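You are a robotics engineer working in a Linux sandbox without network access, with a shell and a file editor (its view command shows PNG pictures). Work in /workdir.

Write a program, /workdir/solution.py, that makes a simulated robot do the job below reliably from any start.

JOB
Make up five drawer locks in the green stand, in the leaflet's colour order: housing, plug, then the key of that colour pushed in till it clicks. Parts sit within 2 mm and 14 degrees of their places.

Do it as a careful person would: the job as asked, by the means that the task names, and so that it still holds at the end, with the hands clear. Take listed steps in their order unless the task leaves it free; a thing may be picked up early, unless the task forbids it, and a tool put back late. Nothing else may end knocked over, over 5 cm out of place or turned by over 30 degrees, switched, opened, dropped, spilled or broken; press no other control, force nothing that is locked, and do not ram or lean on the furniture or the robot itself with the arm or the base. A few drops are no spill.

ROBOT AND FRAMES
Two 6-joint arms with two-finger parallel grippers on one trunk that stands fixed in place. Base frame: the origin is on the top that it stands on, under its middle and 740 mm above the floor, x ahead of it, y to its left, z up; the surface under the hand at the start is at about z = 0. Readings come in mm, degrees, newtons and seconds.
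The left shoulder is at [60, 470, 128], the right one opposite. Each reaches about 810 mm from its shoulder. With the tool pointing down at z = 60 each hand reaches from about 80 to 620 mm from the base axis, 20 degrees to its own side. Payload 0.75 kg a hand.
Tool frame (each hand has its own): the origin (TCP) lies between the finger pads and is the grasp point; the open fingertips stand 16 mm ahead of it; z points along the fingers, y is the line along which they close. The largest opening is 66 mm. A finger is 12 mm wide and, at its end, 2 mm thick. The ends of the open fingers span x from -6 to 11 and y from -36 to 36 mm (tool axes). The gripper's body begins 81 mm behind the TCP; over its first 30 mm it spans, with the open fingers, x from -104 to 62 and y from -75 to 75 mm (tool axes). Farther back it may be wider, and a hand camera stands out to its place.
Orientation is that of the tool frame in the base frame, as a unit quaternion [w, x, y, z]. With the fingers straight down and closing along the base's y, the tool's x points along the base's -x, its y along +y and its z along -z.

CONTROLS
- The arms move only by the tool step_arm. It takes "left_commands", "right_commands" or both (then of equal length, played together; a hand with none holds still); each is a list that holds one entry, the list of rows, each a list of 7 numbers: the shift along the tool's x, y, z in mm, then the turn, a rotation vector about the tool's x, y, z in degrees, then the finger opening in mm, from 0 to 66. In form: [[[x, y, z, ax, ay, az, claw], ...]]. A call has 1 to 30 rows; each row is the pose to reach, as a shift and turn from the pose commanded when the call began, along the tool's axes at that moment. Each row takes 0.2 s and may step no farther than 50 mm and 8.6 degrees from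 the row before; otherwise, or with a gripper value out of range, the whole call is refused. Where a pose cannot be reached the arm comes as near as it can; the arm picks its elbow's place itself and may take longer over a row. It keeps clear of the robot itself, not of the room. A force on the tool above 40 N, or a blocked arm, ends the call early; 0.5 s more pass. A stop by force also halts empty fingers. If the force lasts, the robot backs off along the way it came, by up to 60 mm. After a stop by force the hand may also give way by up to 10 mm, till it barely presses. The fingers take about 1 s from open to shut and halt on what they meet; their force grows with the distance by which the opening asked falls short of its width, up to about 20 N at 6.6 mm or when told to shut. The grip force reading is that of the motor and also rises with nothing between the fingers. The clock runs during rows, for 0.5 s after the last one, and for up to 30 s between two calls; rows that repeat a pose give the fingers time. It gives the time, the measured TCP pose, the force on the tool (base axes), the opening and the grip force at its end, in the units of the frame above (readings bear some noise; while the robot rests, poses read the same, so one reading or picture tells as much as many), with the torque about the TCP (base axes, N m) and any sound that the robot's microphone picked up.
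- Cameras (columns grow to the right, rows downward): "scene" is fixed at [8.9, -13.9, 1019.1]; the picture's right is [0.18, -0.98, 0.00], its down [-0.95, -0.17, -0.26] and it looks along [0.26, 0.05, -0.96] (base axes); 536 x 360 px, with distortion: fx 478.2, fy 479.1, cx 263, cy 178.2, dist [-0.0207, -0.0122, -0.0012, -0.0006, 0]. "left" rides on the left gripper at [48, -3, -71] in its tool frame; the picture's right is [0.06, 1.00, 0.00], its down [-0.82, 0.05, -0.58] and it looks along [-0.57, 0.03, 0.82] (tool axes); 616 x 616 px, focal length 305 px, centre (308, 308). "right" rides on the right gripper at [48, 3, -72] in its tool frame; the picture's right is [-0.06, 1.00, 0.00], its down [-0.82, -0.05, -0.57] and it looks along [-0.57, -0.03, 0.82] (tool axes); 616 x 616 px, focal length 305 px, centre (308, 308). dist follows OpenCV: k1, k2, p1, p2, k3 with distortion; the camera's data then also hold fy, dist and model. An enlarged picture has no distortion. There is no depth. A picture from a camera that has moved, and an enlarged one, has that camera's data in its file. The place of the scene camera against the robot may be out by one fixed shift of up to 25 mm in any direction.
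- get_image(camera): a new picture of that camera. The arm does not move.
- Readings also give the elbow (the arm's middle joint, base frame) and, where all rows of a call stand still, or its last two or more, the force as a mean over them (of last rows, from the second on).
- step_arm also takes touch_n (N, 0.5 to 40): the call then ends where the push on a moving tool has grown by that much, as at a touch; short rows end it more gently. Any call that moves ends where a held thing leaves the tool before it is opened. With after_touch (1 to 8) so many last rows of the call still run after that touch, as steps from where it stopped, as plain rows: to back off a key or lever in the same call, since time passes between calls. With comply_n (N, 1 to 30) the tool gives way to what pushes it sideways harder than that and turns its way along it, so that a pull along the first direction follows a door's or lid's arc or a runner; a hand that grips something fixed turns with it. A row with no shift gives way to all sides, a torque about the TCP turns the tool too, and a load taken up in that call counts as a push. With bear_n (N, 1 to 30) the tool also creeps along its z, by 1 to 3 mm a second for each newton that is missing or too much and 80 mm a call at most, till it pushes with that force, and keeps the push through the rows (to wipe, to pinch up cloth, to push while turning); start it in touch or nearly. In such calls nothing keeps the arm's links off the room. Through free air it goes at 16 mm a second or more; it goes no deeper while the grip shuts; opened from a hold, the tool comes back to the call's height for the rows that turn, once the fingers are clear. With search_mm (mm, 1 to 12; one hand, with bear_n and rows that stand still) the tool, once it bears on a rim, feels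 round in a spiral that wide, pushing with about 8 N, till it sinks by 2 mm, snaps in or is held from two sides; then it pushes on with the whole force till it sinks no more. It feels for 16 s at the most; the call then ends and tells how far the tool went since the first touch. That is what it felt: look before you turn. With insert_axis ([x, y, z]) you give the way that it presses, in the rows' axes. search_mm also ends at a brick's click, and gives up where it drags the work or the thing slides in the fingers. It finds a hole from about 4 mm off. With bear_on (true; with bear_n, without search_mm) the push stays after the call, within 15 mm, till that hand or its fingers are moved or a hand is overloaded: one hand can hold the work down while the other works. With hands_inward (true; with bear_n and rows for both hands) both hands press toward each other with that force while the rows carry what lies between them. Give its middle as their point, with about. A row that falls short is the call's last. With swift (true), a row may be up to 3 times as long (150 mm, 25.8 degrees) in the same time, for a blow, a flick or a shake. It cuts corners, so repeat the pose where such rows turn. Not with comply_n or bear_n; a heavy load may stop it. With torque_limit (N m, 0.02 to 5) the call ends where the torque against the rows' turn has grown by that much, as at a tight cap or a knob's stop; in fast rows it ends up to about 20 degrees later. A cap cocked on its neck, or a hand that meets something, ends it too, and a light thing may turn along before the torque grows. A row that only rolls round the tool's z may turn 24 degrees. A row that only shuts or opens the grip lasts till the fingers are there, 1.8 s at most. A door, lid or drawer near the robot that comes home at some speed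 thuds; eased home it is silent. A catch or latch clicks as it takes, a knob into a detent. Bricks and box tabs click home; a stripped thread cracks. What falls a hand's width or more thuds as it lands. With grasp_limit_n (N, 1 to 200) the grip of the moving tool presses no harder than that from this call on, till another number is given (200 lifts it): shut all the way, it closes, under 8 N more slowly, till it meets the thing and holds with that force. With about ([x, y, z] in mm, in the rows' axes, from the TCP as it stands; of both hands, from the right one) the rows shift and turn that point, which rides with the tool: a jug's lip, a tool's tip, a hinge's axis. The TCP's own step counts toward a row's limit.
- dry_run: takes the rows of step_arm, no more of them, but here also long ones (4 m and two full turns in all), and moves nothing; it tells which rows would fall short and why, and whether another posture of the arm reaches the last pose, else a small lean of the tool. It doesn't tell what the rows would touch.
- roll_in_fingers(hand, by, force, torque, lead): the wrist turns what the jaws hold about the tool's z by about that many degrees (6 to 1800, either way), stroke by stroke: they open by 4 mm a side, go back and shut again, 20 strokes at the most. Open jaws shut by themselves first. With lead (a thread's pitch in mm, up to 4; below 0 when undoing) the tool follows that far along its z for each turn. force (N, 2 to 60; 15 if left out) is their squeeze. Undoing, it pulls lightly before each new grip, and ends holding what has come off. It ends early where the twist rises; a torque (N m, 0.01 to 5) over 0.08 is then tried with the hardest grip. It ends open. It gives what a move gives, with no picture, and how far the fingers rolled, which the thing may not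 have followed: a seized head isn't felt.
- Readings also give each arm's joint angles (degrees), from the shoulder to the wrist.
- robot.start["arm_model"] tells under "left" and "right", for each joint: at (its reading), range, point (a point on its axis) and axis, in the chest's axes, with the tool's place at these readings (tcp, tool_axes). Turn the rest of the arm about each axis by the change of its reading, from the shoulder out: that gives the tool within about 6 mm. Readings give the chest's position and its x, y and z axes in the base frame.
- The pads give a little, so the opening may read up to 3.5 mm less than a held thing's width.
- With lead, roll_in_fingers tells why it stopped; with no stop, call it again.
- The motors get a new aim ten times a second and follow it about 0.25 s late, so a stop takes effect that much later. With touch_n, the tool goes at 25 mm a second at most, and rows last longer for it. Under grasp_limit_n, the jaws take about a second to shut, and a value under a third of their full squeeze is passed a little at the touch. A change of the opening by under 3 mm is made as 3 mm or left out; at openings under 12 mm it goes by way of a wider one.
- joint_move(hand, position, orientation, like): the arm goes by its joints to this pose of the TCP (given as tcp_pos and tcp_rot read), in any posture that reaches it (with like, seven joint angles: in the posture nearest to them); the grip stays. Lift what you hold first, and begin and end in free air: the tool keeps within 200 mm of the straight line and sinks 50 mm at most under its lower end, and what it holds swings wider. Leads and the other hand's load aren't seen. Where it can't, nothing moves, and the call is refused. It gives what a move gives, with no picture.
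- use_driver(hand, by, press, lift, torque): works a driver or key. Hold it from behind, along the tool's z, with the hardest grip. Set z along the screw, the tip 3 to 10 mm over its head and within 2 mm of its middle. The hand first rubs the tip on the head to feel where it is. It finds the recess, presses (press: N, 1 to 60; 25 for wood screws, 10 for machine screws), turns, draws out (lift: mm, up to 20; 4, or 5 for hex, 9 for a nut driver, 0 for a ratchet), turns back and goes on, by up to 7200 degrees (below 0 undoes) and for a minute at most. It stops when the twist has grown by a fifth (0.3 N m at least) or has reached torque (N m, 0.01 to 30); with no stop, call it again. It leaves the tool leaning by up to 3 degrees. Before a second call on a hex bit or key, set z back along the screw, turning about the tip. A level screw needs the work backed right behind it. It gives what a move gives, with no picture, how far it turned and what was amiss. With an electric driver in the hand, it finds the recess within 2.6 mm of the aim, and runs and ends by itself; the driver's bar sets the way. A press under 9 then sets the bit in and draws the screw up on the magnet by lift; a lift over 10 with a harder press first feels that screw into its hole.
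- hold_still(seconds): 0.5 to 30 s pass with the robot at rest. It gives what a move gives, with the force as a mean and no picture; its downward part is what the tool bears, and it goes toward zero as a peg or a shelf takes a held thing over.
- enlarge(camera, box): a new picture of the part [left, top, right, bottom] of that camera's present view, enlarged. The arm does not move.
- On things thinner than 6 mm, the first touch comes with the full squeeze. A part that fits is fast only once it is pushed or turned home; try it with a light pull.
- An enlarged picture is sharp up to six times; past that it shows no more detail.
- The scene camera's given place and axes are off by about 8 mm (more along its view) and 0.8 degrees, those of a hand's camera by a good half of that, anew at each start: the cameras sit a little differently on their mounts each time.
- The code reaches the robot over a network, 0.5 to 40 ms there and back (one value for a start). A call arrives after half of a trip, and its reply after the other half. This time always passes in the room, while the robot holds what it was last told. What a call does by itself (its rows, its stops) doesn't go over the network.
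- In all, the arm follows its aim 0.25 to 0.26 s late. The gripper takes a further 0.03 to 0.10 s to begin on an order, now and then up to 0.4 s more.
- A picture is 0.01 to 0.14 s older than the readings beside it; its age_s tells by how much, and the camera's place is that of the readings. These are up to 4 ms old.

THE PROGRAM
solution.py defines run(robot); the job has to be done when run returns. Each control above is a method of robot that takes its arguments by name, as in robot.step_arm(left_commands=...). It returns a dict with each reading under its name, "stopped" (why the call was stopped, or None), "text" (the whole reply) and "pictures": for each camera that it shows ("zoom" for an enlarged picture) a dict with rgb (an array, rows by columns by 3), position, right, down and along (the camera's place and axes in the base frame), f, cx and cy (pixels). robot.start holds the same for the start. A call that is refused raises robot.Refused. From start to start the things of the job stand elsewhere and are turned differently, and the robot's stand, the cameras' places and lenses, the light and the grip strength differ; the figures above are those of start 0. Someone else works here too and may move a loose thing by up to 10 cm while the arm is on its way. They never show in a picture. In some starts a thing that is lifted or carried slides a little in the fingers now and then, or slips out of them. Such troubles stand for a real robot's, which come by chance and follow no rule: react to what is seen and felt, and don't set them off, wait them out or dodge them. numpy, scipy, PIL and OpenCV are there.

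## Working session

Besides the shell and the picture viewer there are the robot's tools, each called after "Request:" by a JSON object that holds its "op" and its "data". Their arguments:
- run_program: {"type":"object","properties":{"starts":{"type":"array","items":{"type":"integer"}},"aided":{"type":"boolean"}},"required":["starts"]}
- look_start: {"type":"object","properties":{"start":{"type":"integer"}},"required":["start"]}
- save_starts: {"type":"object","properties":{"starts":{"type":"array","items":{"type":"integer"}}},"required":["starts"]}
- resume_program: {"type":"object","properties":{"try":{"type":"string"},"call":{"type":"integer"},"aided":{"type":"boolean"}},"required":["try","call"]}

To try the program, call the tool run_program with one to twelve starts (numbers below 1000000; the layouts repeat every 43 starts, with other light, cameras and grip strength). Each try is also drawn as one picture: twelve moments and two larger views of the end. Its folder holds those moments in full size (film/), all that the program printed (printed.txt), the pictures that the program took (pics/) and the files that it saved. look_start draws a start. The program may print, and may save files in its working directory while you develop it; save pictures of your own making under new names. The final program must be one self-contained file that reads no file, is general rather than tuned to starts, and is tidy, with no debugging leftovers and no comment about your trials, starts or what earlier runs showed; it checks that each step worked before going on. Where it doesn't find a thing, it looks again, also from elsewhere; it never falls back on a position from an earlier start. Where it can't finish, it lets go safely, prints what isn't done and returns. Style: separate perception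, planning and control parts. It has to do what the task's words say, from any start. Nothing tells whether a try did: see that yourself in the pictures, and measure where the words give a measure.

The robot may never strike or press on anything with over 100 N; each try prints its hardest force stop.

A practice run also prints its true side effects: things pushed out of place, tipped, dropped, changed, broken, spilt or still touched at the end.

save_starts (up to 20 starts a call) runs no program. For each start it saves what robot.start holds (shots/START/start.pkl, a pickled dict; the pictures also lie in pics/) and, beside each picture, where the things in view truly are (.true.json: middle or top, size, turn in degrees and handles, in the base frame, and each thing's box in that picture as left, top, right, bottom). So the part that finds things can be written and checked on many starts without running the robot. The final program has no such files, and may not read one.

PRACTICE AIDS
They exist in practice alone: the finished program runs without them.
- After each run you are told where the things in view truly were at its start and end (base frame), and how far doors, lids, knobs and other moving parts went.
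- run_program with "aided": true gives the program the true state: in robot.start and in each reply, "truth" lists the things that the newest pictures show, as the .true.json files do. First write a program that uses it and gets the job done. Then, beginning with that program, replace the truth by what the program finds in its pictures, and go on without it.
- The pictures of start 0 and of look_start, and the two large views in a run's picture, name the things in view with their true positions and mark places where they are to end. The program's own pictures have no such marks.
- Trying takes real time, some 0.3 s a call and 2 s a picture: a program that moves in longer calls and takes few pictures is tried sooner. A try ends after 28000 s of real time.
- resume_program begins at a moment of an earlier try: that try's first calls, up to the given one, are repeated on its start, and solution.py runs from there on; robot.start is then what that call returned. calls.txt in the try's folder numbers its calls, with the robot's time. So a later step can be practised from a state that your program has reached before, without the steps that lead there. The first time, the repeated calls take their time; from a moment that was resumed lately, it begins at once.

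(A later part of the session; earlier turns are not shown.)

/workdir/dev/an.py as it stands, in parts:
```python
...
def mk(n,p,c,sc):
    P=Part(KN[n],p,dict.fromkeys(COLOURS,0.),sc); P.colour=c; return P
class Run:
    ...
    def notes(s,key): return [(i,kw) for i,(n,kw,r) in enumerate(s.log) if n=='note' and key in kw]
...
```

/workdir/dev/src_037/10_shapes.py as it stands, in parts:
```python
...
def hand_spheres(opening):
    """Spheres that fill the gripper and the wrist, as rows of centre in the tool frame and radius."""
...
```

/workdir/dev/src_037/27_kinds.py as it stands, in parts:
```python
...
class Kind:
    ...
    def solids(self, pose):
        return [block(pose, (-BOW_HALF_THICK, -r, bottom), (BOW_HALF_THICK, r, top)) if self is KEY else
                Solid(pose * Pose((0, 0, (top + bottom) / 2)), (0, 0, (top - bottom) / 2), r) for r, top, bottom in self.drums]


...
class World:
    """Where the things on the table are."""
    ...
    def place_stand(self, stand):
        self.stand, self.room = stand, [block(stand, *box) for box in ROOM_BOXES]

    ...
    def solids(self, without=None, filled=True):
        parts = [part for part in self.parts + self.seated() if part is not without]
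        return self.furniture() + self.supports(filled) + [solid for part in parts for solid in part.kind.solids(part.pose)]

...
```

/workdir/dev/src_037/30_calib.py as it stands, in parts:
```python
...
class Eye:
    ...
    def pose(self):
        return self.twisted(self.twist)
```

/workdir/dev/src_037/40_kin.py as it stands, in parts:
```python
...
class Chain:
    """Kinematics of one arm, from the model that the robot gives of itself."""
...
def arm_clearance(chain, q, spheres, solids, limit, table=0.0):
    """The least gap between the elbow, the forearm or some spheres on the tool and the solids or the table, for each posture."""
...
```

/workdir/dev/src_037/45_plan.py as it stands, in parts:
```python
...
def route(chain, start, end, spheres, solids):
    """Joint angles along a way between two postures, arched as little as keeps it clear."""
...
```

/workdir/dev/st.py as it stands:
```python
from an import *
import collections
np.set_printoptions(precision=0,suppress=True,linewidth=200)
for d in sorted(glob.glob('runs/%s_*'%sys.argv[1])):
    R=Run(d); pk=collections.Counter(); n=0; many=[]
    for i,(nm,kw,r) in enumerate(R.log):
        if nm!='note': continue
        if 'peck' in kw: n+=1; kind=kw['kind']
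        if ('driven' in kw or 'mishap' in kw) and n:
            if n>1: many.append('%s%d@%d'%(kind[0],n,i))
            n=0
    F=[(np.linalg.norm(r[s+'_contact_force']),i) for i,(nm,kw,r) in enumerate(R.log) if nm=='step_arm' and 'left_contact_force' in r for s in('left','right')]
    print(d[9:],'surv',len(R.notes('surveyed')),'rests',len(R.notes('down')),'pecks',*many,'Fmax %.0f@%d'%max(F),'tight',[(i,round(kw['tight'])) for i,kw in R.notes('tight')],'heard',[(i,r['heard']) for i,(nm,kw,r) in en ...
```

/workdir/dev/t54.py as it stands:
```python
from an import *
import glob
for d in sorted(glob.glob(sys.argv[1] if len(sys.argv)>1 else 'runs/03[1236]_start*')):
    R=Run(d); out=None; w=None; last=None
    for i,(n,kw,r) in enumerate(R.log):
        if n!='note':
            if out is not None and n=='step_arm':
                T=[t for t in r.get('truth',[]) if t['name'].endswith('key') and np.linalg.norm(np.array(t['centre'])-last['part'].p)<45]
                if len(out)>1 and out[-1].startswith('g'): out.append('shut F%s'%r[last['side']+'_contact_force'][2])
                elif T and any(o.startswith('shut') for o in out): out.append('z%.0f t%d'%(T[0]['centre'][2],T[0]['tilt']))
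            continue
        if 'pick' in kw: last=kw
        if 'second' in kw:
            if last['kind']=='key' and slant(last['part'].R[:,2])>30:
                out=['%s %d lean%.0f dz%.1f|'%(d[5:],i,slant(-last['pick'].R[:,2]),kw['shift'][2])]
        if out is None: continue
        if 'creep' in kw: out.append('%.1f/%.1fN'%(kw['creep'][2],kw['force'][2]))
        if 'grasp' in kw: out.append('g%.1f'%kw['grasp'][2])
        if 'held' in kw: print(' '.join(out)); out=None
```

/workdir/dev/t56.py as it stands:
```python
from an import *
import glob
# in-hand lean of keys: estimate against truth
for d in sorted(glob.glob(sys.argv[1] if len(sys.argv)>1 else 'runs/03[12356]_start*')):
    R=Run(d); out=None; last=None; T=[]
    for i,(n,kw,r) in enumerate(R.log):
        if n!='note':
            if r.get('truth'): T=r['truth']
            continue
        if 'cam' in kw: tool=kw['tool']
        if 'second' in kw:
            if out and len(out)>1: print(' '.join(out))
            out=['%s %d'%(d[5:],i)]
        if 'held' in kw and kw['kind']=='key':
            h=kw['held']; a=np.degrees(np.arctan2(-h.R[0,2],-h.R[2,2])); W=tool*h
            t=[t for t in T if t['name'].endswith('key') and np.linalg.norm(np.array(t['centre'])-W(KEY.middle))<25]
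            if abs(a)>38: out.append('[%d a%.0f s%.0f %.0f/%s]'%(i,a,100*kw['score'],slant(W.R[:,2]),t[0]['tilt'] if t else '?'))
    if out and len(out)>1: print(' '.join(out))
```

Request:
{"op": "run_program", "data": {"starts": [440,441,56,47,29,449,452,453,455,456], "aided": true}}

```text
start 440: the program ran to its end; ended at 905 s after 734 calls; force stops 0; side effects: none; picture: runs/037_start440/film.png
truly, at the start (base frame, mm): drawer lock housing middle [440.0, 355.0, 12.0], turned 51.0 degrees; green-capped plug middle [431.0, 44.0, 17.0], turned -57.0 degrees; drawer lock housing middle [244.0, 105.0, 12.0], turned -148.0 degrees; blue-capped plug middle [389.0, 243.0, 17.0], turned 138.0 degrees; drawer lock housing middle [363.0, 190.0, 12.0], turned 109.0 degrees; white-capped plug middle [224.0, 309.0, 17.0], turned 116.0 degrees; drawer lock housing middle [273.0, 486.0, 12.0], turned 65.0 degrees; drawer lock housing middle [233.0, 470.0, 12.0], turned 90.0 degrees; yellow-capped plug middle [306.0, 390.0, 29.0], turned 126.0 degrees; green key middle [219.0, -196.0, 31.0], turned -76.0 degrees; blue key middle [245.0, -301.0, 31.0], turned -76.0 degrees; white key middle [228.0, -231.0, 31.0], turned -76.0 degrees; red key middle [210.0, -161.0, 31.0], turned -76.0 degrees; yellow key middle [236.0, -266.0, 31.0], turned -76.0 degrees; plug holder middle [385.0, 360.0, 12.0], turned -90.0 degrees; sealed carton middle [670.0, -396.0, 98.0], turned -91.0 degrees
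truly, at the end (base frame, mm): drawer lock housing middle [315.0, 70.0, 35.0], turned 90.0 degrees; green-capped plug middle [315.0, 170.0, 34.0], turned -90.0 degrees; drawer lock housing middle [315.0, -30.0, 35.0], turned 90.0 degrees; blue-capped plug middle [315.0, 120.0, 34.0], turned 90.0 degrees; drawer lock housing middle [315.0, 20.0, 35.0], turned 90.0 degrees; white-capped plug middle [315.0, 70.0, 34.0], turned 88.0 degrees; drawer lock housing middle [315.0, 170.0, 35.0], turned 90.0 degrees; red-capped plug middle [315.0, 20.0, 34.0], turned -88.0 degrees; drawer lock housing middle [315.0, 120.0, 35.0], turned 92.0 degrees; yellow-capped plug middle [315.0, -30.0, 34.0], turned 90.0 degrees; green key middle [316.0, 170.0, 50.0], turned -90.0 degrees; blue key middle [316.0, 120.0, 50.0], turned -89.0 degrees; white key middle [315.0, 70.0, 50.0], turned -92.0 degrees; red key middle [315.0, 19.0, 50.0], turned -88.0 degrees; yellow key middle [316.0, -30.0, 50.0], turned -89.0 degrees; shell board middle [316.0, 357.0, 6.0], turned -87.0 degrees
All five locks are made up.

start 441: the program ran to its end; ended at 882 s after 708 calls; force stops 0; side effects: none; picture: runs/037_start441/film.png
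truly, at the start (base frame, mm): drawer lock housing middle [223.0, 177.0, 24.0], turned 30.0 degrees; green-capped plug middle [390.0, 320.0, 17.0], turned -117.0 degrees; drawer lock housing middle [227.0, 24.0, 12.0], turned 147.0 degrees; blue-capped plug middle [251.0, 389.0, 17.0], turned -118.0 degrees; drawer lock housing middle [279.0, 205.0, 12.0], turned -91.0 degrees; white-capped plug middle [161.0, 73.0, 17.0], turned 32.0 degrees; drawer lock housing middle [183.0, 249.0, 12.0], turned -43.0 degrees; red-capped plug middle [428.0, 353.0, 17.0], turned -121.0 degrees; drawer lock housing middle [361.0, -27.0, 12.0], turned -70.0 degrees; yellow-capped plug middle [137.0, 35.0, 17.0], turned 155.0 degrees; green key middle [282.0, -331.0, 31.0], turned -73.0 degrees; blue key middle [314.0, -434.0, 31.0], turned -73.0 degrees; white key middle [293.0, -365.0, 31.0], turned -73.0 degrees; red key middle [272.0, -296.0, 31.0], turned -73.0 degrees; yellow key middle [304.0, -399.0, 31.0], turned -73.0 degrees; plug holder middle [335.0, 260.0, 12.0], turned -90.0 degrees
truly, at the end (base frame, mm): drawer lock housing middle [265.0, -30.0, 35.0], turned 90.0 degrees; drawer lock housing middle [265.0, -80.0, 35.0], turned 90.0 degrees; blue-capped plug middle [265.0, 20.0, 34.0], turned -91.0 degrees; drawer lock housing middle [265.0, 20.0, 35.0], turned -90.0 degrees; white-capped plug middle [265.0, -30.0, 34.0], turned 91.0 degrees; drawer lock housing middle [265.0, 70.0, 35.0], turned 90.0 degrees; red-capped plug middle [265.0, -80.0, 34.0], turned -89.0 degrees; drawer lock housing middle [265.0, -130.0, 35.0], turned -91.0 degrees; yellow-capped plug middle [265.0, -130.0, 34.0], turned 89.0 degrees; green key middle [264.0, 70.0, 50.0],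 turned 89.0 degrees; blue key middle [265.0, 20.0, 50.0], turned 90.0 degrees; white key middle [265.0, -30.0, 50.0], turned -89.0 degrees; red key middle [265.0, -80.0, 50.0], turned -89.0 degrees; yellow key middle [264.0, -130.0, 50.0], turned 89.0 degrees; key holder middle [292.0, -364.0, 16.0], turned -73.0 degrees; shell board middle [235.0, 260.0, 6.0], turned -90.0 degrees
the right arm was stopped: stopped in row 5 (right hand): the held thing left the tool; the commanded pose is now the measured one
All five locks are made up.

start 56: the program ran to its end; ended at 946 s after 736 calls; force stops 0; side effects: none; picture: runs/037_start56/film.png
truly, at the start (base frame, mm): drawer lock housing middle [334.0, 55.0, 12.0], turned 8.0 degrees; green-capped plug middle [296.0, 418.0, 17.0], turned -99.0 degrees; drawer lock housing middle [169.0, -37.0, 12.0], turned 33.0 degrees; blue-capped plug middle [185.0, 380.0, 17.0], turned 80.0 degrees; drawer lock housing middle [220.0, 183.0, 24.0], turned 138.0 degrees; white-capped plug middle [232.0, -61.0, 17.0], turned 104.0 degrees; drawer lock housing middle [262.0, 363.0, 12.0], turned 159.0 degrees; red-capped plug middle [159.0, 233.0, 17.0], turned 65.0 degrees; drawer lock housing middle [160.0, 164.0, 12.0], turned -136.0 degrees; yellow-capped plug middle [405.0, 172.0, 17.0], turned -99.0 degrees; green key middle [272.0, -338.0, 31.0], turned -52.0 degrees; blue key middle [338.0, -422.0, 31.0], turned -52.0 degrees; red key middle [249.0, -309.0, 31.0], turned -52.0 degrees; plug holder middle [335.0, 260.0, 12.0], turned -90.0 degrees; shell board middle [234.0, 250.0, 6.0], turned -84.0 degrees; leaflet middle [556.0, 20.0, 133.0], turned -88.0 degrees
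truly, at the end (base frame, mm): drawer lock housing middle [265.0, -80.0, 35.0], turned -91.0 degrees; drawer lock housing middle [265.0, -130.0, 35.0], turned -90.0 degrees; blue-capped plug middle [265.0, 20.0, 34.0], turned 93.0 degrees; drawer lock housing middle [265.0, 20.0, 35.0], turned -91.0 degrees; white-capped plug middle [265.0, -30.0, 34.0], turned -87.0 degrees; drawer lock housing middle [265.0, 70.0, 35.0], turned -90.0 degrees; red-capped plug middle [265.0, -80.0, 34.0], turned 89.0 degrees; drawer lock housing middle [265.0, -30.0, 35.0], turned -90.0 degrees; yellow-capped plug middle [265.0, -130.0, 34.0], turned -90.0 degrees; green key middle [265.0, 70.0, 50.0], turned -90.0 degrees; blue key middle [266.0, 20.0, 50.0], turned 93.0 degrees; white key middle [265.0, -30.0, 50.0], turned 93.0 degrees; red key middle [265.0, -80.0, 50.0], turned -91.0 degrees; yellow key middle [265.0, -130.0, 50.0], turned 90.0 degrees; key holder middle [294.0, -366.0, 16.0], turned -52.0 degrees; plug holder middle [335.0, 260.0, 12.0], turned -90.0 degrees
the right arm was stopped: stopped in row 5 (right hand): the held thing left the tool; the commanded pose is now the measured one
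All five locks are made up.

start 47: the program ran to its end; ended at 858 s after 701 calls; force stops 0; side effects: none; picture: runs/037_start47/film.png
truly, at the start (base frame, mm): drawer lock housing middle [347.0, 112.0, 12.0], turned -178.0 degrees; green-capped plug middle [121.0, 358.0, 17.0], turned 9.0 degrees; drawer lock housing middle [203.0, 206.0, 24.0], turned 128.0 degrees; blue-capped plug middle [112.0, 57.0, 17.0], turned 166.0 degrees; drawer lock housing middle [335.0, 337.0, 12.0], turned 12.0 degrees; white-capped plug middle [189.0, 410.0, 7.0], turned 78.0 degrees; drawer lock housing middle [149.0, 54.0, 12.0], turned -43.0 degrees; red-capped plug middle [116.0, -10.0, 17.0], turned -165.0 degrees; drawer lock housing middle [172.0, 132.0, 12.0], turned -179.0 degrees; yellow-capped plug middle [365.0, 3.0, 17.0], turned 8.0 degrees; green key middle [149.0, -215.0, 31.0], turned -72.0 degrees; blue key middle [183.0, -318.0, 31.0], turned -72.0 degrees; white key middle [160.0, -249.0, 31.0], turned -72.0 degrees; red key middle [137.0, -181.0, 31.0], turned -72.0 degrees; yellow key middle [171.0, -283.0, 31.0], turned -72.0 degrees; leaflet middle [507.0, -104.0, 133.0], turned -96.0 degrees
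truly, at the end (base frame, mm): drawer lock housing middle [215.0, -80.0, 35.0], turned 90.0 degrees; drawer lock housing middle [215.0, 20.0, 35.0], turned -89.0 degrees; drawer lock housing middle [215.0, 70.0, 35.0], turned -90.0 degrees; white-capped plug middle [215.0, -30.0, 34.0], turned -92.0 degrees; drawer lock housing middle [215.0, -130.0, 35.0], turned -91.0 degrees; red-capped plug middle [215.0, -80.0, 34.0], turned 88.0 degrees; drawer lock housing middle [215.0, -30.0, 35.0], turned -90.0 degrees; yellow-capped plug middle [215.0, -130.0, 34.0], turned -91.0 degrees; green key middle [215.0, 70.0, 50.0], turned -92.0 degrees; blue key middle [215.0, 19.0, 50.0], turned -89.0 degrees; white key middle [214.0, -30.0, 50.0], turned -92.0 degrees; red key middle [215.0, -80.0, 50.0], turned -92.0 degrees; yellow key middle [215.0, -130.0, 50.0], turned -90.0 degrees; shell board middle [206.0, 275.0, 6.0], turned -102.0 degrees; plug holder middle [285.0, 260.0, 12.0], turned -90.0 degrees; sealed carton middle [570.0, -496.0, 98.0], turned -91.0 degrees
All five locks are made up.

start 29: the program ran to its end; ended at 806 s after 651 calls; force stops 0; side effects: none; picture: runs/037_start29/film.png
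truly, at the start (base frame, mm): drawer lock housing middle [212.0, 178.0, 12.0], turned 158.0 degrees; green-capped plug middle [206.0, -4.0, 17.0], turned 135.0 degrees; drawer lock housing middle [309.0, 82.0, 12.0], turned 165.0 degrees; blue-capped plug middle [327.0, 360.0, 17.0], turned 39.0 degrees; drawer lock housing middle [451.0, 57.0, 12.0], turned -145.0 degrees; white-capped plug middle [216.0, 111.0, 17.0], turned -87.0 degrees; drawer lock housing middle [479.0, 245.0, 12.0], turned -77.0 degrees; red-capped plug middle [462.0, 122.0, 17.0], turned 127.0 degrees; drawer lock housing middle [265.0, 65.0, 12.0], turned -143.0 degrees; yellow-capped plug middle [369.0, 26.0, 17.0], turned 32.0 degrees; green key middle [319.0, -337.0, 31.0], turned -125.0 degrees; blue key middle [256.0, -425.0, 31.0], turned -125.0 degrees; white key middle [298.0, -367.0, 31.0], turned -125.0 degrees; red key middle [340.0, -308.0, 31.0], turned -125.0 degrees; yellow key middle [277.0, -396.0, 31.0], turned -125.0 degrees; plug holder middle [385.0, 210.0, 12.0], turned -90.0 degrees
truly, at the end (base frame, mm): drawer lock housing middle [315.0, -30.0, 35.0], turned -91.0 degrees; drawer lock housing middle [315.0, -80.0, 35.0], turned 90.0 degrees; blue-capped plug middle [315.0, -30.0, 34.0], turned -89.0 degrees; drawer lock housing middle [315.0, -180.0, 35.0], turned -90.0 degrees; white-capped plug middle [315.0, -80.0, 34.0], turned -93.0 degrees; drawer lock housing middle [315.0, 20.0, 35.0], turned -90.0 degrees; red-capped plug middle [316.0, -130.0, 34.0], turned 86.0 degrees; drawer lock housing middle [315.0, -130.0, 35.0], turned 90.0 degrees; yellow-capped plug middle [316.0, -180.0, 34.0], turned -88.0 degrees; green key middle [316.0, 20.0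, 51.0], turned -90.0 degrees; blue key middle [316.0, -30.0, 50.0], turned -89.0 degrees; white key middle [316.0, -80.0, 50.0], turned -94.0 degrees; red key middle [316.0, -130.0, 50.0], turned -94.0 degrees; yellow key middle [316.0, -180.0, 51.0], turned -89.0 degrees; key holder middle [300.0, -366.0, 16.0], turned -125.0 degrees; shell board middle [285.0, 210.0, 6.0], turned -90.0 degrees
All five locks are made up.

start 449: the program ran to its end; ended at 830 s after 676 calls; force stops 0; side effects: none; picture: runs/037_start449/film.png
truly, at the start (base frame, mm): drawer lock housing middle [445.0, 289.0, 12.0], turned -68.0 degrees; green-capped plug middle [279.0, 96.0, 17.0], turned -88.0 degrees; drawer lock housing middle [363.0, 376.0, 12.0], turned -63.0 degrees; blue-capped plug middle [443.0, 112.0, 17.0], turned -123.0 degrees; drawer lock housing middle [275.0, 64.0, 10.0], turned -3.0 degrees; white-capped plug middle [355.0, 93.0, 17.0], turned -23.0 degrees; drawer lock housing middle [193.0, 310.0, 12.0], turned 70.0 degrees; red-capped plug middle [354.0, 45.0, 17.0], turned -3.0 degrees; drawer lock housing middle [442.0, 228.0, 12.0], turned 20.0 degrees; yellow-capped plug middle [447.0, -55.0, 17.0], turned -80.0 degrees; green key middle [203.0, -234.0, 31.0], turned -69.0 degrees; blue key middle [241.0, -335.0, 31.0], turned -69.0 degrees; white key middle [216.0, -267.0, 31.0], turned -69.0 degrees; red key middle [190.0, -200.0, 31.0], turned -69.0 degrees; yellow key middle [228.0, -301.0, 31.0], turned -69.0 degrees; plug holder middle [385.0, 210.0, 12.0], turned -90.0 degrees
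truly, at the end (base frame, mm): drawer lock housing middle [315.0, -80.0, 35.0], turned -90.0 degrees; drawer lock housing middle [315.0, 20.0, 35.0], turned -89.0 degrees; blue-capped plug middle [315.0, -30.0, 34.0], turned -92.0 degrees; drawer lock housing middle [315.0, -180.0, 35.0], turned 93.0 degrees; white-capped plug middle [316.0, -80.0, 34.0], turned -89.0 degrees; drawer lock housing middle [315.0, -30.0, 35.0], turned 90.0 degrees; red-capped plug middle [316.0, -130.0, 34.0], turned 92.0 degrees; drawer lock housing middle [315.0, -130.0, 35.0], turned -90.0 degrees; yellow-capped plug middle [316.0, -180.0, 34.0], turned -87.0 degrees; green key middle [315.0, 20.0, 50.0], turned -91.0 degrees; blue key middle [316.0, -30.0, 51.0], turned -92.0 degrees; white key middle [316.0, -80.0, 50.0], turned -89.0 degrees; red key middle [316.0, -130.0, 50.0], turned -88.0 degrees; yellow key middle [316.0, -180.0, 50.0], turned -88.0 degrees; key holder middle [215.0, -265.0, 16.0], turned -69.0 degrees; shell board middle [200.0, 234.0, 6.0], turned -110.0 degrees
All five locks are made up.

start 452: the program ran to its end; ended at 924 s after 754 calls; force stops 0; side effects: none; picture: runs/037_start452/film.png
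truly, at the start (base frame, mm): drawer lock housing middle [382.0, 144.0, 12.0], turned 146.0 degrees; green-capped plug middle [404.0, -7.0, 17.0], turned -170.0 degrees; drawer lock housing middle [137.0, 169.0, 12.0], turned 59.0 degrees; blue-capped plug middle [162.0, 334.0, 17.0], turned -177.0 degrees; drawer lock housing middle [224.0, 432.0, 12.0], turned 101.0 degrees; white-capped plug middle [284.0, 452.0, 17.0], turned 5.0 degrees; drawer lock housing middle [187.0, 278.0, 12.0], turned -111.0 degrees; red-capped plug middle [390.0, 227.0, 17.0], turned -101.0 degrees; drawer lock housing middle [287.0, 209.0, 12.0], turned 178.0 degrees; yellow-capped plug middle [293.0, 107.0, 17.0], turned -24.0 degrees; green key middle [272.0, -263.0, 31.0], turned -99.0 degrees; blue key middle [254.0, -370.0, 31.0], turned -99.0 degrees; white key middle [266.0, -299.0, 31.0], turned -99.0 degrees; red key middle [278.0, -228.0, 31.0], turned -99.0 degrees; yellow key middle [260.0, -334.0, 31.0], turned -99.0 degrees; sealed carton middle [620.0, -446.0, 98.0], turned -91.0 degrees
truly, at the end (base frame, mm): drawer lock housing middle [265.0, -80.0, 35.0], turned 89.0 degrees; drawer lock housing middle [265.0, -30.0, 35.0], turned 90.0 degrees; blue-capped plug middle [265.0, 70.0, 34.0], turned -91.0 degrees; white-capped plug middle [265.0, 20.0, 34.0], turned 91.0 degrees; drawer lock housing middle [265.0, 70.0, 35.0], turned -90.0 degrees; red-capped plug middle [265.0, -30.0, 34.0], turned -90.0 degrees; drawer lock housing middle [265.0, 20.0, 35.0], turned -90.0 degrees; yellow-capped plug middle [265.0, -80.0, 34.0], turned -90.0 degrees; green key middle [265.0, 120.0, 50.0], turned -89.0 degrees; blue key middle [266.0, 70.0, 50.0], turned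 -91.0 degrees; white key middle [266.0, 20.0, 50.0], turned -90.0 degrees; red key middle [265.0, -30.0, 50.0], turned -90.0 degrees; yellow key middle [266.0, -80.0, 50.0], turned -90.0 degrees; key holder middle [265.0, -299.0, 16.0], turned -101.0 degrees; shell board middle [235.0, 310.0, 6.0], turned -90.0 degrees; plug holder middle [335.0, 310.0, 12.0], turned -90.0 degrees
All five locks are made up.

start 453: the program ran to its end; ended at 931 s after 733 calls; force stops 0; side effects: none; picture: runs/037_start453/film.png
truly, at the start (base frame, mm): drawer lock housing middle [371.0, -18.0, 12.0], turned -24.0 degrees; green-capped plug middle [380.0, 61.0, 17.0], turned -151.0 degrees; drawer lock housing middle [274.0, 79.0, 10.0], turned 83.0 degrees; blue-capped plug middle [220.0, 278.0, 17.0], turned -45.0 degrees; drawer lock housing middle [451.0, 20.0, 12.0], turned -36.0 degrees; white-capped plug middle [351.0, 351.0, 17.0], turned 177.0 degrees; drawer lock housing middle [212.0, -106.0, 12.0], turned 79.0 degrees; red-capped plug middle [289.0, 342.0, 17.0], turned 167.0 degrees; drawer lock housing middle [229.0, 72.0, 12.0], turned 92.0 degrees; yellow-capped plug middle [437.0, 180.0, 17.0], turned -161.0 degrees; green key middle [418.0, -253.0, 31.0], turned -107.0 degrees; blue key middle [386.0, -356.0, 31.0], turned -107.0 degrees; white key middle [408.0, -288.0, 31.0], turned -107.0 degrees; red key middle [429.0, -219.0, 31.0], turned -107.0 degrees; yellow key middle [397.0, -322.0, 31.0], turned -107.0 degrees; shell board middle [298.0, 185.0, 6.0], turned -94.0 degrees
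truly, at the end (base frame, mm): drawer lock housing middle [315.0, -130.0, 35.0], turned 90.0 degrees; green-capped plug middle [315.0, 20.0, 34.0], turned -89.0 degrees; drawer lock housing middle [315.0, 20.0, 35.0], turned 89.0 degrees; blue-capped plug middle [315.0, -30.0, 34.0], turned 92.0 degrees; drawer lock housing middle [315.0, -80.0, 35.0], turned -90.0 degrees; white-capped plug middle [315.0, -80.0, 34.0], turned 89.0 degrees; drawer lock housing middle [315.0, -180.0, 35.0], turned 90.0 degrees; red-capped plug middle [316.0, -130.0, 34.0], turned 87.0 degrees; drawer lock housing middle [315.0, -30.0, 35.0], turned 90.0 degrees; yellow-capped plug middle [314.0, -180.0, 34.0], turned -89.0 degrees; green key middle [315.0, 20.0, 50.0], turned -90.0 degrees; blue key middle [316.0, -30.0, 50.0], turned -88.0 degrees; white key middle [315.0, -80.0, 50.0], turned -92.0 degrees; red key middle [316.0, -130.0, 50.0], turned -93.0 degrees; yellow key middle [314.0, -180.0, 51.0], turned -89.0 degrees; key holder middle [408.0, -287.0, 16.0], turned -107.0 degrees
All five locks are made up.

start 455: the program ran to its end; ended at 896 s after 712 calls; force stops 0; side effects: none; picture: runs/037_start455/film.png
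truly, at the start (base frame, mm): drawer lock housing middle [394.0, 372.0, 12.0], turned 40.0 degrees; green-capped plug middle [292.0, 330.0, 17.0], turned -28.0 degrees; drawer lock housing middle [278.0, -36.0, 12.0], turned -170.0 degrees; blue-capped plug middle [351.0, 363.0, 17.0], turned -76.0 degrees; drawer lock housing middle [171.0, 90.0, 24.0], turned -162.0 degrees; white-capped plug middle [221.0, 353.0, 17.0], turned 34.0 degrees; drawer lock housing middle [391.0, 25.0, 12.0], turned 19.0 degrees; red-capped plug middle [434.0, 226.0, 17.0], turned -17.0 degrees; drawer lock housing middle [458.0, -52.0, 12.0], turned 19.0 degrees; yellow-capped plug middle [173.0, -4.0, 7.0], turned -178.0 degrees; green key middle [345.0, -318.0, 31.0], turned -87.0 degrees; blue key middle [350.0, -426.0, 31.0], turned -87.0 degrees; white key middle [347.0, -354.0, 31.0], turned -87.0 degrees; red key middle [344.0, -282.0, 31.0], turned -87.0 degrees; yellow key middle [349.0, -390.0, 31.0], turned -87.0 degrees; plug holder middle [385.0, 210.0, 12.0], turned -90.0 degrees
truly, at the end (base frame, mm): drawer lock housing middle [315.0, 20.0, 35.0], turned 90.0 degrees; drawer lock housing middle [315.0, -130.0, 35.0], turned -90.0 degrees; blue-capped plug middle [315.0, -30.0, 34.0], turned 92.0 degrees; drawer lock housing middle [315.0, -30.0, 35.0], turned -90.0 degrees; white-capped plug middle [316.0, -80.0, 34.0], turned -88.0 degrees; drawer lock housing middle [315.0, -80.0, 35.0], turned -90.0 degrees; red-capped plug middle [316.0, -130.0, 34.0], turned -87.0 degrees; drawer lock housing middle [315.0, -180.0, 35.0], turned 90.0 degrees; yellow-capped plug middle [315.0, -180.0, 34.0], turned 89.0 degrees; green key middle [316.0, 20.0, 50.0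], turned -89.0 degrees; blue key middle [316.0, -30.0, 50.0], turned -89.0 degrees; white key middle [316.0, -80.0, 50.0], turned -87.0 degrees; red key middle [316.0, -130.0, 50.0], turned -89.0 degrees; yellow key middle [314.0, -181.0, 50.0], turned -92.0 degrees; key holder middle [349.0, -352.0, 16.0], turned -88.0 degrees; plug holder middle [385.0, 210.0, 12.0], turned -90.0 degrees
a housing is no longer where it was seen
All five locks are made up.

start 456: the program ran to its end; ended at 1278 s after 1008 calls; force stops 0; side effects: none; picture: runs/037_start456/film.png
truly, at the start (base frame, mm): drawer lock housing middle [95.0, 236.0, 10.0], turned 121.0 degrees; green-capped plug middle [269.0, -15.0, 17.0], turned -93.0 degrees; drawer lock housing middle [358.0, 2.0, 12.0], turned 11.0 degrees; blue-capped plug middle [471.0, 321.0, 17.0], turned -175.0 degrees; drawer lock housing middle [374.0, -73.0, 12.0], turned 10.0 degrees; white-capped plug middle [422.0, -3.0, 17.0], turned -81.0 degrees; drawer lock housing middle [252.0, 22.0, 12.0], turned 113.0 degrees; red-capped plug middle [324.0, 91.0, 17.0], turned -72.0 degrees; drawer lock housing middle [241.0, 332.0, 12.0], turned 83.0 degrees; yellow-capped plug middle [437.0, 343.0, 17.0], turned 36.0 degrees; green key middle [198.0, -355.0, 31.0], turned -79.0 degrees; blue key middle [219.0, -461.0, 31.0], turned -79.0 degrees; white key middle [205.0, -390.0, 31.0], turned -79.0 degrees; red key middle [191.0, -319.0, 31.0], turned -79.0 degrees; yellow key middle [212.0, -425.0, 31.0], turned -79.0 degrees; plug holder middle [385.0, 210.0, 12.0], turned -90.0 degrees
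truly, at the end (base frame, mm): drawer lock housing middle [315.0, -30.0, 35.0], turned 92.0 degrees; green-capped plug middle [315.0, 20.0, 34.0], turned -91.0 degrees; drawer lock housing middle [315.0, -130.0, 35.0], turned 91.0 degrees; blue-capped plug middle [315.0, -30.0, 34.0], turned 89.0 degrees; drawer lock housing middle [315.0, -180.0, 35.0], turned -90.0 degrees; white-capped plug middle [315.0, -80.0, 34.0], turned -93.0 degrees; drawer lock housing middle [315.0, -80.0, 35.0], turned 90.0 degrees; red-capped plug middle [315.0, -130.0, 34.0], turned -87.0 degrees; yellow-capped plug middle [315.0, -180.0, 34.0], turned -89.0 degrees; green key middle [315.0, 20.0, 50.0], turned 88.0 degrees; blue key middle [316.0, -30.0, 50.0], turned -90.0 degrees; white key middle [315.0, -80.0, 50.0], turned -92.0 degrees; red key middle [315.0, -130.0, 50.0], turned -89.0 degrees; yellow key middle [315.0, -180.0, 50.0], turned -90.0 degrees; key holder middle [210.0, -389.0, 16.0], turned -77.0 degrees; shell board middle [179.0, 205.0, 6.0], turned -55.0 degrees
a housing is no longer where it was seen
the housing sits badly in the fingers
the right arm was stopped: stopped in row 28 (right hand): the held thing left the tool; the commanded pose is now the measured one
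the right arm was stopped: stopped in row 9 (right hand): the held thing left the tool; the commanded pose is now the measured one
All five locks are made up.
```

```bash
cd /workdir && export OMP_NUM_THREADS=1 OPENBLAS_NUM_THREADS=1; python3 dev/st.py 037 | cut -c1-520; python3 dev/t53.py 'runs/037_*' | cut -c1-300; python3 dev/t54.py 'runs/037_*'| cut -c1-300; python3 dev/t56.py 'runs/037_*'| cut -c1-300;  python3 dev/tl.py 037_start456 | cut -c1-420 | head -70
```

```text
start29 surv 1 rests 0 pecks h2@327 Fmax 18@433 tight [] heard [] mis [] minH 0.52 minIN 0.69 min2 0.60
start440 surv 2 rests 0 pecks h2@504 h2@683 h2@791 k2@1490 Fmax 18@1679 tight [] heard [] mis [] minH 0.52 minIN 0.66 min2 0.56
start441 surv 2 rests 0 pecks Fmax 17@981 tight [] heard [] mis [(1147, 'the right arm was stopthe held thing le')] minH 0.58 minIN 0.63 min2 0.63
start449 surv 1 rests 1 pecks h2@312 Fmax 18@454 tight [] heard [] mis [] minH 0.48 minIN 0.64 min2 0.53
start452 surv 1 rests 1 pecks h2@332 h4@553 h2@734 p2@1256 Fmax 18@1329 tight [] heard [] mis [] minH 0.48 minIN 0.66 min2 0.55
start453 surv 2 rests 2 pecks h2@699 Fmax 19@1305 tight [] heard [] mis [] minH 0.47 minIN 0.49 min2 0.47
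start455 surv 2 rests 1 pecks h2@323 Fmax 19@1027 tight [] heard [] mis [(430, 'a housing is no longer')] minH 0.53 minIN 0.73 min2 0.62
start456 surv 6 rests 4 pecks h2@328 h2@573 Fmax 23@815 tight [(374, -24)] heard [(1576, 'thud')] mis [(676, 'a housing is no longer'), (821, 'the housing sits badly'), (1577, 'the right arm was stop the held thing l'), (1932, 'the right arm was stopthe held thing le')] minH 0.49 minIN 0.14 min2 0.52
start47 surv 1 rests 1 pecks h2@349 h2@449 Fmax 17@581 tight [] heard [] mis [] minH 0.53 minIN 0.68 min2 0.54
start56 surv 2 rests 0 pecks h2@445 h2@552 k2@1789 Fmax 17@524 tight [] heard [] mis [(1226, 'the right arm was stopthe held thing le')] minH 0.52 minIN 0.60 min2 0.47
037_start456 1795 r: tilt92 z4 ang42 lean50 depth15.2 x-5.5 2nd59 | g0.9 H74 w23.5 rot0 pads(-5.7,15.6) SEAT p <snap>
037_start456 2030 r: tilt94 z6 ang90 lean4 depth10.2 x-2.9 2nd58 | g0.6 H60 w23.5 rot2 pads(-3.1,10.7) REST down2.8
037_start456 2098 r: tilt92 z4 ang42 lean50 depth15.2 x-5.5 2nd59 | g0.9 H76 w23.5 rot0 pads(-5.7,15.6) SEAT p <snap>
037_start456 1795 lean50 dz1.4| 4.0/1.7N 0.5/6.6N 4.8/9.7N g0.9 shut F0.4 z26 t90
037_start456 2030 lean4 dz-2.3| 9.0/0.8N 5.3/2.2N 0.3/3.1N 4.7/5.7N 4.7/10.3N g0.6 shut F-0.1 z29 t90
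037_start456 2098 lean50 dz1.8| 4.4/2.1N 0.5/5.3N 4.5/3.7N 4.5/5.1N 4.5/5.0N 4.5/7.0N g0.9 shut F-0.1 z28 t90
037_start456 1795 [1818 a-41 s74 91/90] [1824 a-41 s77 0/1] [1835 a-41 s79 2/2]
037_start456 2030 [2055 a-88 s60 92/90] [2060 a-87 s68 88/87]
037_start456 2098 [2119 a-41 s76 91/90] [2125 a-41 s81 0/1] [2134 a-41 s78 1/1]

228 SURVEY 15 parts 3 boards 
229 c77 t100 PICK housing l c43 (241.0 330.4 24.0) lean1 saw[hg84/1] 
241 c79 t133 PICK housing l c30 (240.8 331.4 24.0) lean0 2nd74(-0.4 0.2 1.6) g(-0.5 0.3 -1.1) H57 SEAT c44 H75 S66 H74 S67 peck1.7(-0.0 0.8) H75(-0.0 0.1 -1.0 5.6 -0.2 -0.5) S66 peck7.7(-0.3 -0.1) drv8.5 S60 IN75/84(-0.0 0.1 -0.0 -0.4) 
337 c126 t182 PICK housing l c118 (85.3 227.3 11.3) lean42 S76 saw[hb50/3] 
345 c128 t192 PICK housing l c107 (83.5 230.3 11.8) lean43 2nd66(0.2 0.5 -0.1) g(0.1 -0.4 -0.5) H73 REST(180.0 -220.0 24.0) c103 H74 down(1.1 -1.9 -1.7) 
395 c155 t228 PICK housing r c41 (181.1 -222.0 24.0) lean1 saw[hb74/4] 
405 c158 t237 PICK housing r c30 (184.1 -224.3 24.0) lean1 2nd60(-0.1 -0.2 0.8) g(0.1 0.0 0.5) H56 SEAT c41 H67 S63 H65 S60 peck6.4(-0.1 0.0) drv6.0 S62 IN66/69(-0.0 0.2 -0.2 -0.5) 
480 c195 t276 PICK housing r c44 (249.0 21.0 24.0) lean1 S64 saw[hw77/0 pg68/43] 
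496 c197 t280 PICK housing r c33 (249.4 20.7 24.2) lean1 2nd69(-0.6 -0.2 1.8) g(-0.4 -0.1 -0.3) H53 SEAT c43 H62 S67 H65 S62 peck1.4(0.2 -0.4) H65(-0.1 0.1 -1.0 5.2 3.5 0.3) S60 peck6.3(0.1 0.3) drv6.8 S66 IN69/74(0.0 0.1 -0.2 -0.5) 
582 c239 t325 PICK housing r c50 (355.1 1.5 24.0) lean1 S69 saw[hr79/0 pw59/65] 
598 c241 t328 PICK housing r c36 (355.1 1.4 24.0) lean1 2nd69(-0.6 0.1 1.0) g(0.4 -0.7 -1.2) H53 SEAT c48 H60 S68 H64 S70 peck5.6(-0.4 0.2) drv6.2 S66 IN71/83(-0.2 0.0 -0.4 0.1) 
665 c274 t367 PICK housing r c46 (371.5 -75.3 24.0) lean0 S77 saw[p-32/51] 
676 !!a housing is no longer where it was seen 
752 SURVEY 11 parts 3 boards 
753 c298 t389 PICK housing l cinf (336.1 -121.6 24.0) lean90 S63 saw[hy45/1] 
766 c300 t403 PICK housing r c409 (336.7 -120.7 24.0) lean23 2nd53(-0.1 0.1 0.1) g(0.4 -0.5 5.2) H57(0.0 -0.1 1.3 -1.9 -36.1 0.7) SEAT cinf 
821 !!the housing sits badly in the fingers 
899 SURVEY 11 parts 3 boards 
900 c351 t448 PICK housing r c118 (198.4 -124.4 11.7) lean40 saw[hy49/3] 
910 c354 t475 PICK housing r c106 (198.9 -121.5 11.8) lean39 2nd57(-0.4 0.1 1.4) g(0.0 0.0 -0.4) H61 REST(130.0 30.0 24.0) c107 H65 down(1.2 0.5 2.4) 
953 c378 t508 PICK housing r c41 (131.2 30.6 24.1) lean1 saw[hy75/0] 
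963 c380 t512 PICK housing r c29 (131.1 30.2 24.0) lean1 2nd60(0.4 -0.8 2.9) g(-0.6 0.3 -0.3) H49 SEAT c46 H61 S64 H64 S65 peck6.1(0.1 -0.1) drv6.4 S58 IN66/63(0.1 -0.2 -0.3 2.2) 
1030 c413 t549 PICK plug r c41 (265.7 -16.7 33.0) lean0 S73 saw[pg65/1] 
1040 c415 t553 PICK plug r c30 (266.3 -16.0 33.0) lean1 2nd57(0.1 0.1 0.6) g(-0.5 0.4 -0.6) H57 SEAT c42 H57 S60 H59 S59 peck11.3(-0.3 -0.3) drv4.0 S56 IN76/80(-0.1 0.3 -1.8 -0.7) 
1107 c448 t587 PICK plug l c44 (471.5 319.0 33.0) lean0 saw[py73/42 pb72/1] 
1123 c451 t597 PICK plug l c32 (470.1 319.4 33.0) lean0 2nd67(0.2 0.3 0.2) g(0.1 -0.1 -0.8) H73 SEAT c44 H62 S69 H68 S70 peck12.3(0.8 -0.4) drv6.1 S66 IN74/80(0.2 -0.6 -1.8 0.2) 
1204 c491 t640 PICK plug r c46 (418.8 -4.2 33.0) lean10 saw[pw55/0] 
1215 c495 t653 PICK plug r c34 (418.8 -3.9 33.0) lean10 2nd52(0.1 0.3 0.3) g(-0.4 -0.7 -4.3) H62 SEAT c45 H62 S59 H64 S58 peck11.4(-0.4 0.5) drv9.0 S53 IN53/53(0.1 -0.2 0.3 -2.6) 
1310 c542 t699 PICK plug r c57 (320.5 89.9 33.1) lean19 S76 saw[pr57/1] 
1320 c544 t704 PICK plug r c46 (321.3 90.6 33.0) lean19 2nd60(-0.1 -0.3 0.9) g(0.4 0.6 -1.4) H63 SEAT c55 H71 S65 H66 S63 peck13.0(-0.7 0.3) drv6.4 S58 IN66/71(-1.2 0.6 -1.9 1.4) 
1387 c577 t738 PICK plug l c89 (435.8 341.3 33.0) lean35 saw[py70/1] 
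1400 c580 t746 PICK plug l c77 (437.0 341.7 33.0) lean34 2nd67(-0.5 0.3 0.2) g(-0.7 0.3 -0.2) H71(2.7 0.0 -1.7 -9.7 -4.7 -16.6) REST(210.0 -120.0 33.0) c98 H67 down(4.1 -1.1 -1.4) 
1447 c606 t777 PICK plug r c40 (214.2 -121.2 33.0) lean1 saw[py63/3] 
1457 c609 t786 PICK plug r c28 (216.0 -123.1 33.0) lean1 2nd58(0.0 -0.0 0.1) g(-0.2 -1.3 -0.4) H64(0.3 -0.1 -0.5 -3.0 -0.3 0.0) SEAT c45 H59 S57 H65 S55 peck12.1(0.1 -0.1) drv5.7 S52 IN71/81(0.2 0.9 -2.7 -1.2) 
1530 c645 t822 PICK key r c10 (197.6 -357.9 59.0) lean9 S85 saw[kr81/39 kg76/3 kw79/33] 
1549 c647 t827 PICK key r c-1 (196.8 -355.2 59.0) lean10 2nd63(0.4 0.1 -0.4) g(-0.4 -0.1 -1.3) H63 SEAT c4 <thud> 
1577 !!the right arm was stopped: stopped in row 28 (right hand): the held thing left the tool; the commanded pose is now the measured one S49 IN26/3(2.8 -2.6 1.7 0.3) S59 IN34/17(-2.7 2.9 -0.4 -1.1) 
1649 SURVEY 4 parts 3 boards 
1775 SURVEY 5 parts 3 boards 
1776 c728 t930 PICK key r c85 (101.1 -71.6 2.4) lean51 saw[kg76/4] 
1786 c730 t950 PICK key r c71 (100.7 -67.6 2.5) lean50 2nd59(1.0 -1.5 1.4) g(1.0 0.9 0.9) H74 SEAT c36 H77 S48 H79 S49 peck6.1(-0.3 0.0) <snap> drv-2.8 S47 IN67/64(-0.9 0.3 -2.9 -0.8) 
1877 c776 t1000 PICK key r c43 (218.3 -462.8 59.0) lean21 S80 saw[kb79/3 ky73/39] 
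1904 c779 t1010 PICK key r c27 (219.9 -460.1 59.0) lean18 2nd60(-0.5 1.5 -1.9) g(0.4 -0.1 0.8) H67 SEAT c5 STOP stopped in row 9 (right hand): the held thing left the tool; 
1932 !!the right arm was stopped: stopped in row 9 (right hand): the held thing left the tool; the commanded pose is now the measured one 
2009 SURVEY 4 parts 3 boards 
2010 c814 t1038 PICK key r c169 (386.6 -239.6 2.0) lean6 S76 saw[kb76/3] 
2021 c816 t1061 PICK key r c154 (388.6 -238.3 3.7) lean4 2nd58(-0.6 0.5 -2.3) g(-0.0 1.0 0.6) H60 REST(124.0 65.8 3.0) c146 H68 down(0.6 1.5 2.8) 
2077 c847 t1095 PICK key r c65 (124.6 67.5 2.7) lean49 saw[kb75/4] 
2087 c849 t1098 PICK key r c55 (123.2 71.3 2.5) lean50 2nd59(1.2 -1.7 1.8) g(-0.1 0.3 0.9) H76 SEAT c31 H81 S51 H78 S51 peck6.3(0.0 -0.4) <snap> drv-2.1 S51 IN69/68(-0.8 0.5 -3.4 -0.0) 
2162 c887 t1140 PICK key r c46 (204.8 -392.0 59.0) lean1 S75 saw[kw78/2 ky89/35] 
2178 c890 t1150 PICK key r c24 (206.1 -390.2 59.0) lean1 2nd63(-0.0 0.1 -0.8) g(-0.0 0.2 -0.3) H75 SEAT c4 H68 S50 H69 S52 peck7.9(-0.2 -0.3) <snap> drv0.3 S49 IN74/73(-0.3 0.0 -1.0 0.3) 
2255 c928 t1189 PICK key r c5 (189.8 -321.5 59.0) lean2 S78 saw[kr79/5] 
2266 c930 t1193 PICK key r c-3 (193.8 -319.2 59.0) lean3 2nd62(-0.3 0.9 -1.9) g(0.3 -0.2 -2.0) H80 SEAT c4 H77 S51 H71 S52 peck8.2(-0.0 0.0) <snap> drv-3.5 S46 IN71/72(-0.4 0.7 -0.9 0.0) 
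2343 c968 t1230 PICK key r c47 (213.8 -425.5 58.9) lean15 S81 saw[ky77/3] 
2356 c970 t1234 PICK key r c39 (216.4 -425.3 59.0) lean9 2nd61(-0.1 1.4 -2.1) g(0.2 0.9 -3.7) H75 SEAT c4 H69 S59 H68 S55 peck8.3(-0.3 -0.2) <snap> drv0.2 S50 IN77/82(-0.5 0.7 -0.7 -0.6) 
```

```bash
cd /workdir && export OMP_NUM_THREADS=1 OPENBLAS_NUM_THREADS=1 && cat > dev/t61.py <<'EOF'
from an import *
R=Run(sys.argv[1]); idx=int(sys.argv[2]); side=sys.argv[3]
st=R.log[0][2]; ch=Chain(st,side)
k=max(j for j,(i,_) in enumerate(R.notes('surveyed')) if i<idx)
i,kw=R.notes('surveyed')[k]
W=World([(60,470,0),(60,-470,0)]); W.place_stand(kw['stand']); W.boards=kw['boards']; W.leaflet=R.notes('leaflet')[-1][1]['leaflet']; W.parts=[mk(n,p,c,sc) for n,c,p,sc,ct in kw['surveyed']]
t=R.log[idx][1]; print(t['start'].round(),t['end'].round())
S=hand_spheres(22); sol=W.solids()
path=route(ch,t['start'],t['end'],S,sol)
for q in path[::2]:
    g=[arm_clearance(ch,q[None],S,[s],60.,table=-100)[0] for s in sol]; j=int(np.argmin(g)); T=ch.pose(q)
    print(q.round(),T.p.round(),T.R[:,2].round(1),'gap %.0f'%g[j],j,sol[j].pose.p.round(),'table %.0f'%arm_clearance(ch,q[None],S,[],99.)[0])
for i in range(idx,idx+4):
    n,kw,r=R.log[i]
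    if n=='step_arm': print(len(kw[side+'_commands'][0]),r[side+'_tcp_pos'],r[side+'_contact_force'],[l for l in r['text'].split('\n') if 'short' in l or 'stop' in l])
EOF
python3 dev/t61.py 037_start456 374 left
```

```text
[106.  12. 120. -25.  86. -26.] [82. 51. 49. -9. 39. 15.]
[106.  12. 120. -25.  86. -26.] [ 77. 225.  64.] [ 0.6  0.4 -0.7] gap 30 17 [ 87. 228.  11.] table 52
[105.  -1. 120. -24.  95. -24.] [ 85. 243. 133.] [ 0.5  0.4 -0.8] gap 60 0 [  0.   0. 400.] table 99
[104.  -7. 118. -23.  98. -22.] [ 87. 248. 164.] [ 0.5  0.4 -0.8] gap 60 0 [  0.   0. 400.] table 99
[102. -10. 116. -23. 100. -20.] [ 89. 249. 188.] [ 0.5  0.3 -0.8] gap 60 0 [  0.   0. 400.] table 99
[101. -13. 114. -22. 102. -18.] [ 90. 248. 208.] [ 0.4  0.3 -0.9] gap 60 0 [  0.   0. 400.] table 99
[100. -15. 111. -21. 102. -16.] [ 91. 244. 226.] [ 0.4  0.2 -0.9] gap 60 0 [  0.   0. 400.] table 99
[ 99. -16. 108. -20. 102. -14.] [ 92. 237. 241.] [ 0.4  0.2 -0.9] gap 60 0 [  0.   0. 400.] table 99
[ 98. -16. 105. -19. 102. -12.] [ 94. 228. 255.] [ 0.3  0.1 -0.9] gap 60 0 [  0.   0. 400.] table 99
[ 96. -16. 102. -19. 101. -10.] [ 95. 215. 267.] [ 0.3  0.1 -0.9] gap 60 0 [  0.   0. 400.] table 99
[ 95. -15.  98. -18.  99.  -8.] [ 96. 199. 278.] [ 0.3  0.  -1. ] gap 60 0 [  0.   0. 400.] table 99
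[ 94. -13.  95. -17.  97.  -6.] [ 98. 179. 287.] [ 0.3 -0.  -1. ] gap 52 0 [  0.   0. 400.] table 99
[ 93. -11.  91. -16.  95.  -3.] [101. 155. 294.] [ 0.3 -0.1 -1. ] gap 42 0 [  0.   0. 400.] table 99
[ 91.  -8.  88. -15.  92.  -1.] [104. 127. 299.] [ 0.3 -0.2 -1. ] gap 34 0 [  0.   0. 400.] table 99
[ 90.  -4.  84. -15.  88.   1.] [109.  95. 300.] [ 0.3 -0.2 -0.9] gap 29 0 [  0.   0. 400.] table 99
[ 89.  -0.  80. -14.  84.   3.] [114.  60. 298.] [ 0.2 -0.3 -0.9] gap 25 0 [  0.   0. 400.] table 99
[ 88.   5.  75. -13.  79.   5.] [121.  21. 291.] [ 0.2 -0.3 -0.9] gap 2 0 [  0.   0. 400.] table 99
[ 87.  11.  71. -12.  74.   7.] [130. -21. 279.] [ 0.2 -0.4 -0.9] gap 2 0 [  0.   0. 400.] table 99
[ 85.  17.  66. -11.  68.   9.] [140. -66. 258.] [ 0.2 -0.5 -0.9] gap 17 0 [  0.   0. 400.] table 99
[ 84.  25.  61. -11.  61.  11.] [ 151. -112.  227.] [ 0.2 -0.5 -0.8] gap 34 0 [  0.   0. 400.] table 99
[ 83.  35.  56. -10.  53.  13.] [ 165. -160.  179.] [ 0.2 -0.6 -0.8] gap 53 0 [  0.   0. 400.] table 99
[82. 51. 49. -9. 39. 15.] [ 179. -216.   62.] [ 0.2 -0.6 -0.8] gap 60 0 [  0.   0. 400.] table 45
28 [185.5, -212.4, 56.5] [-3.0, 12.1, 0.1] []
```

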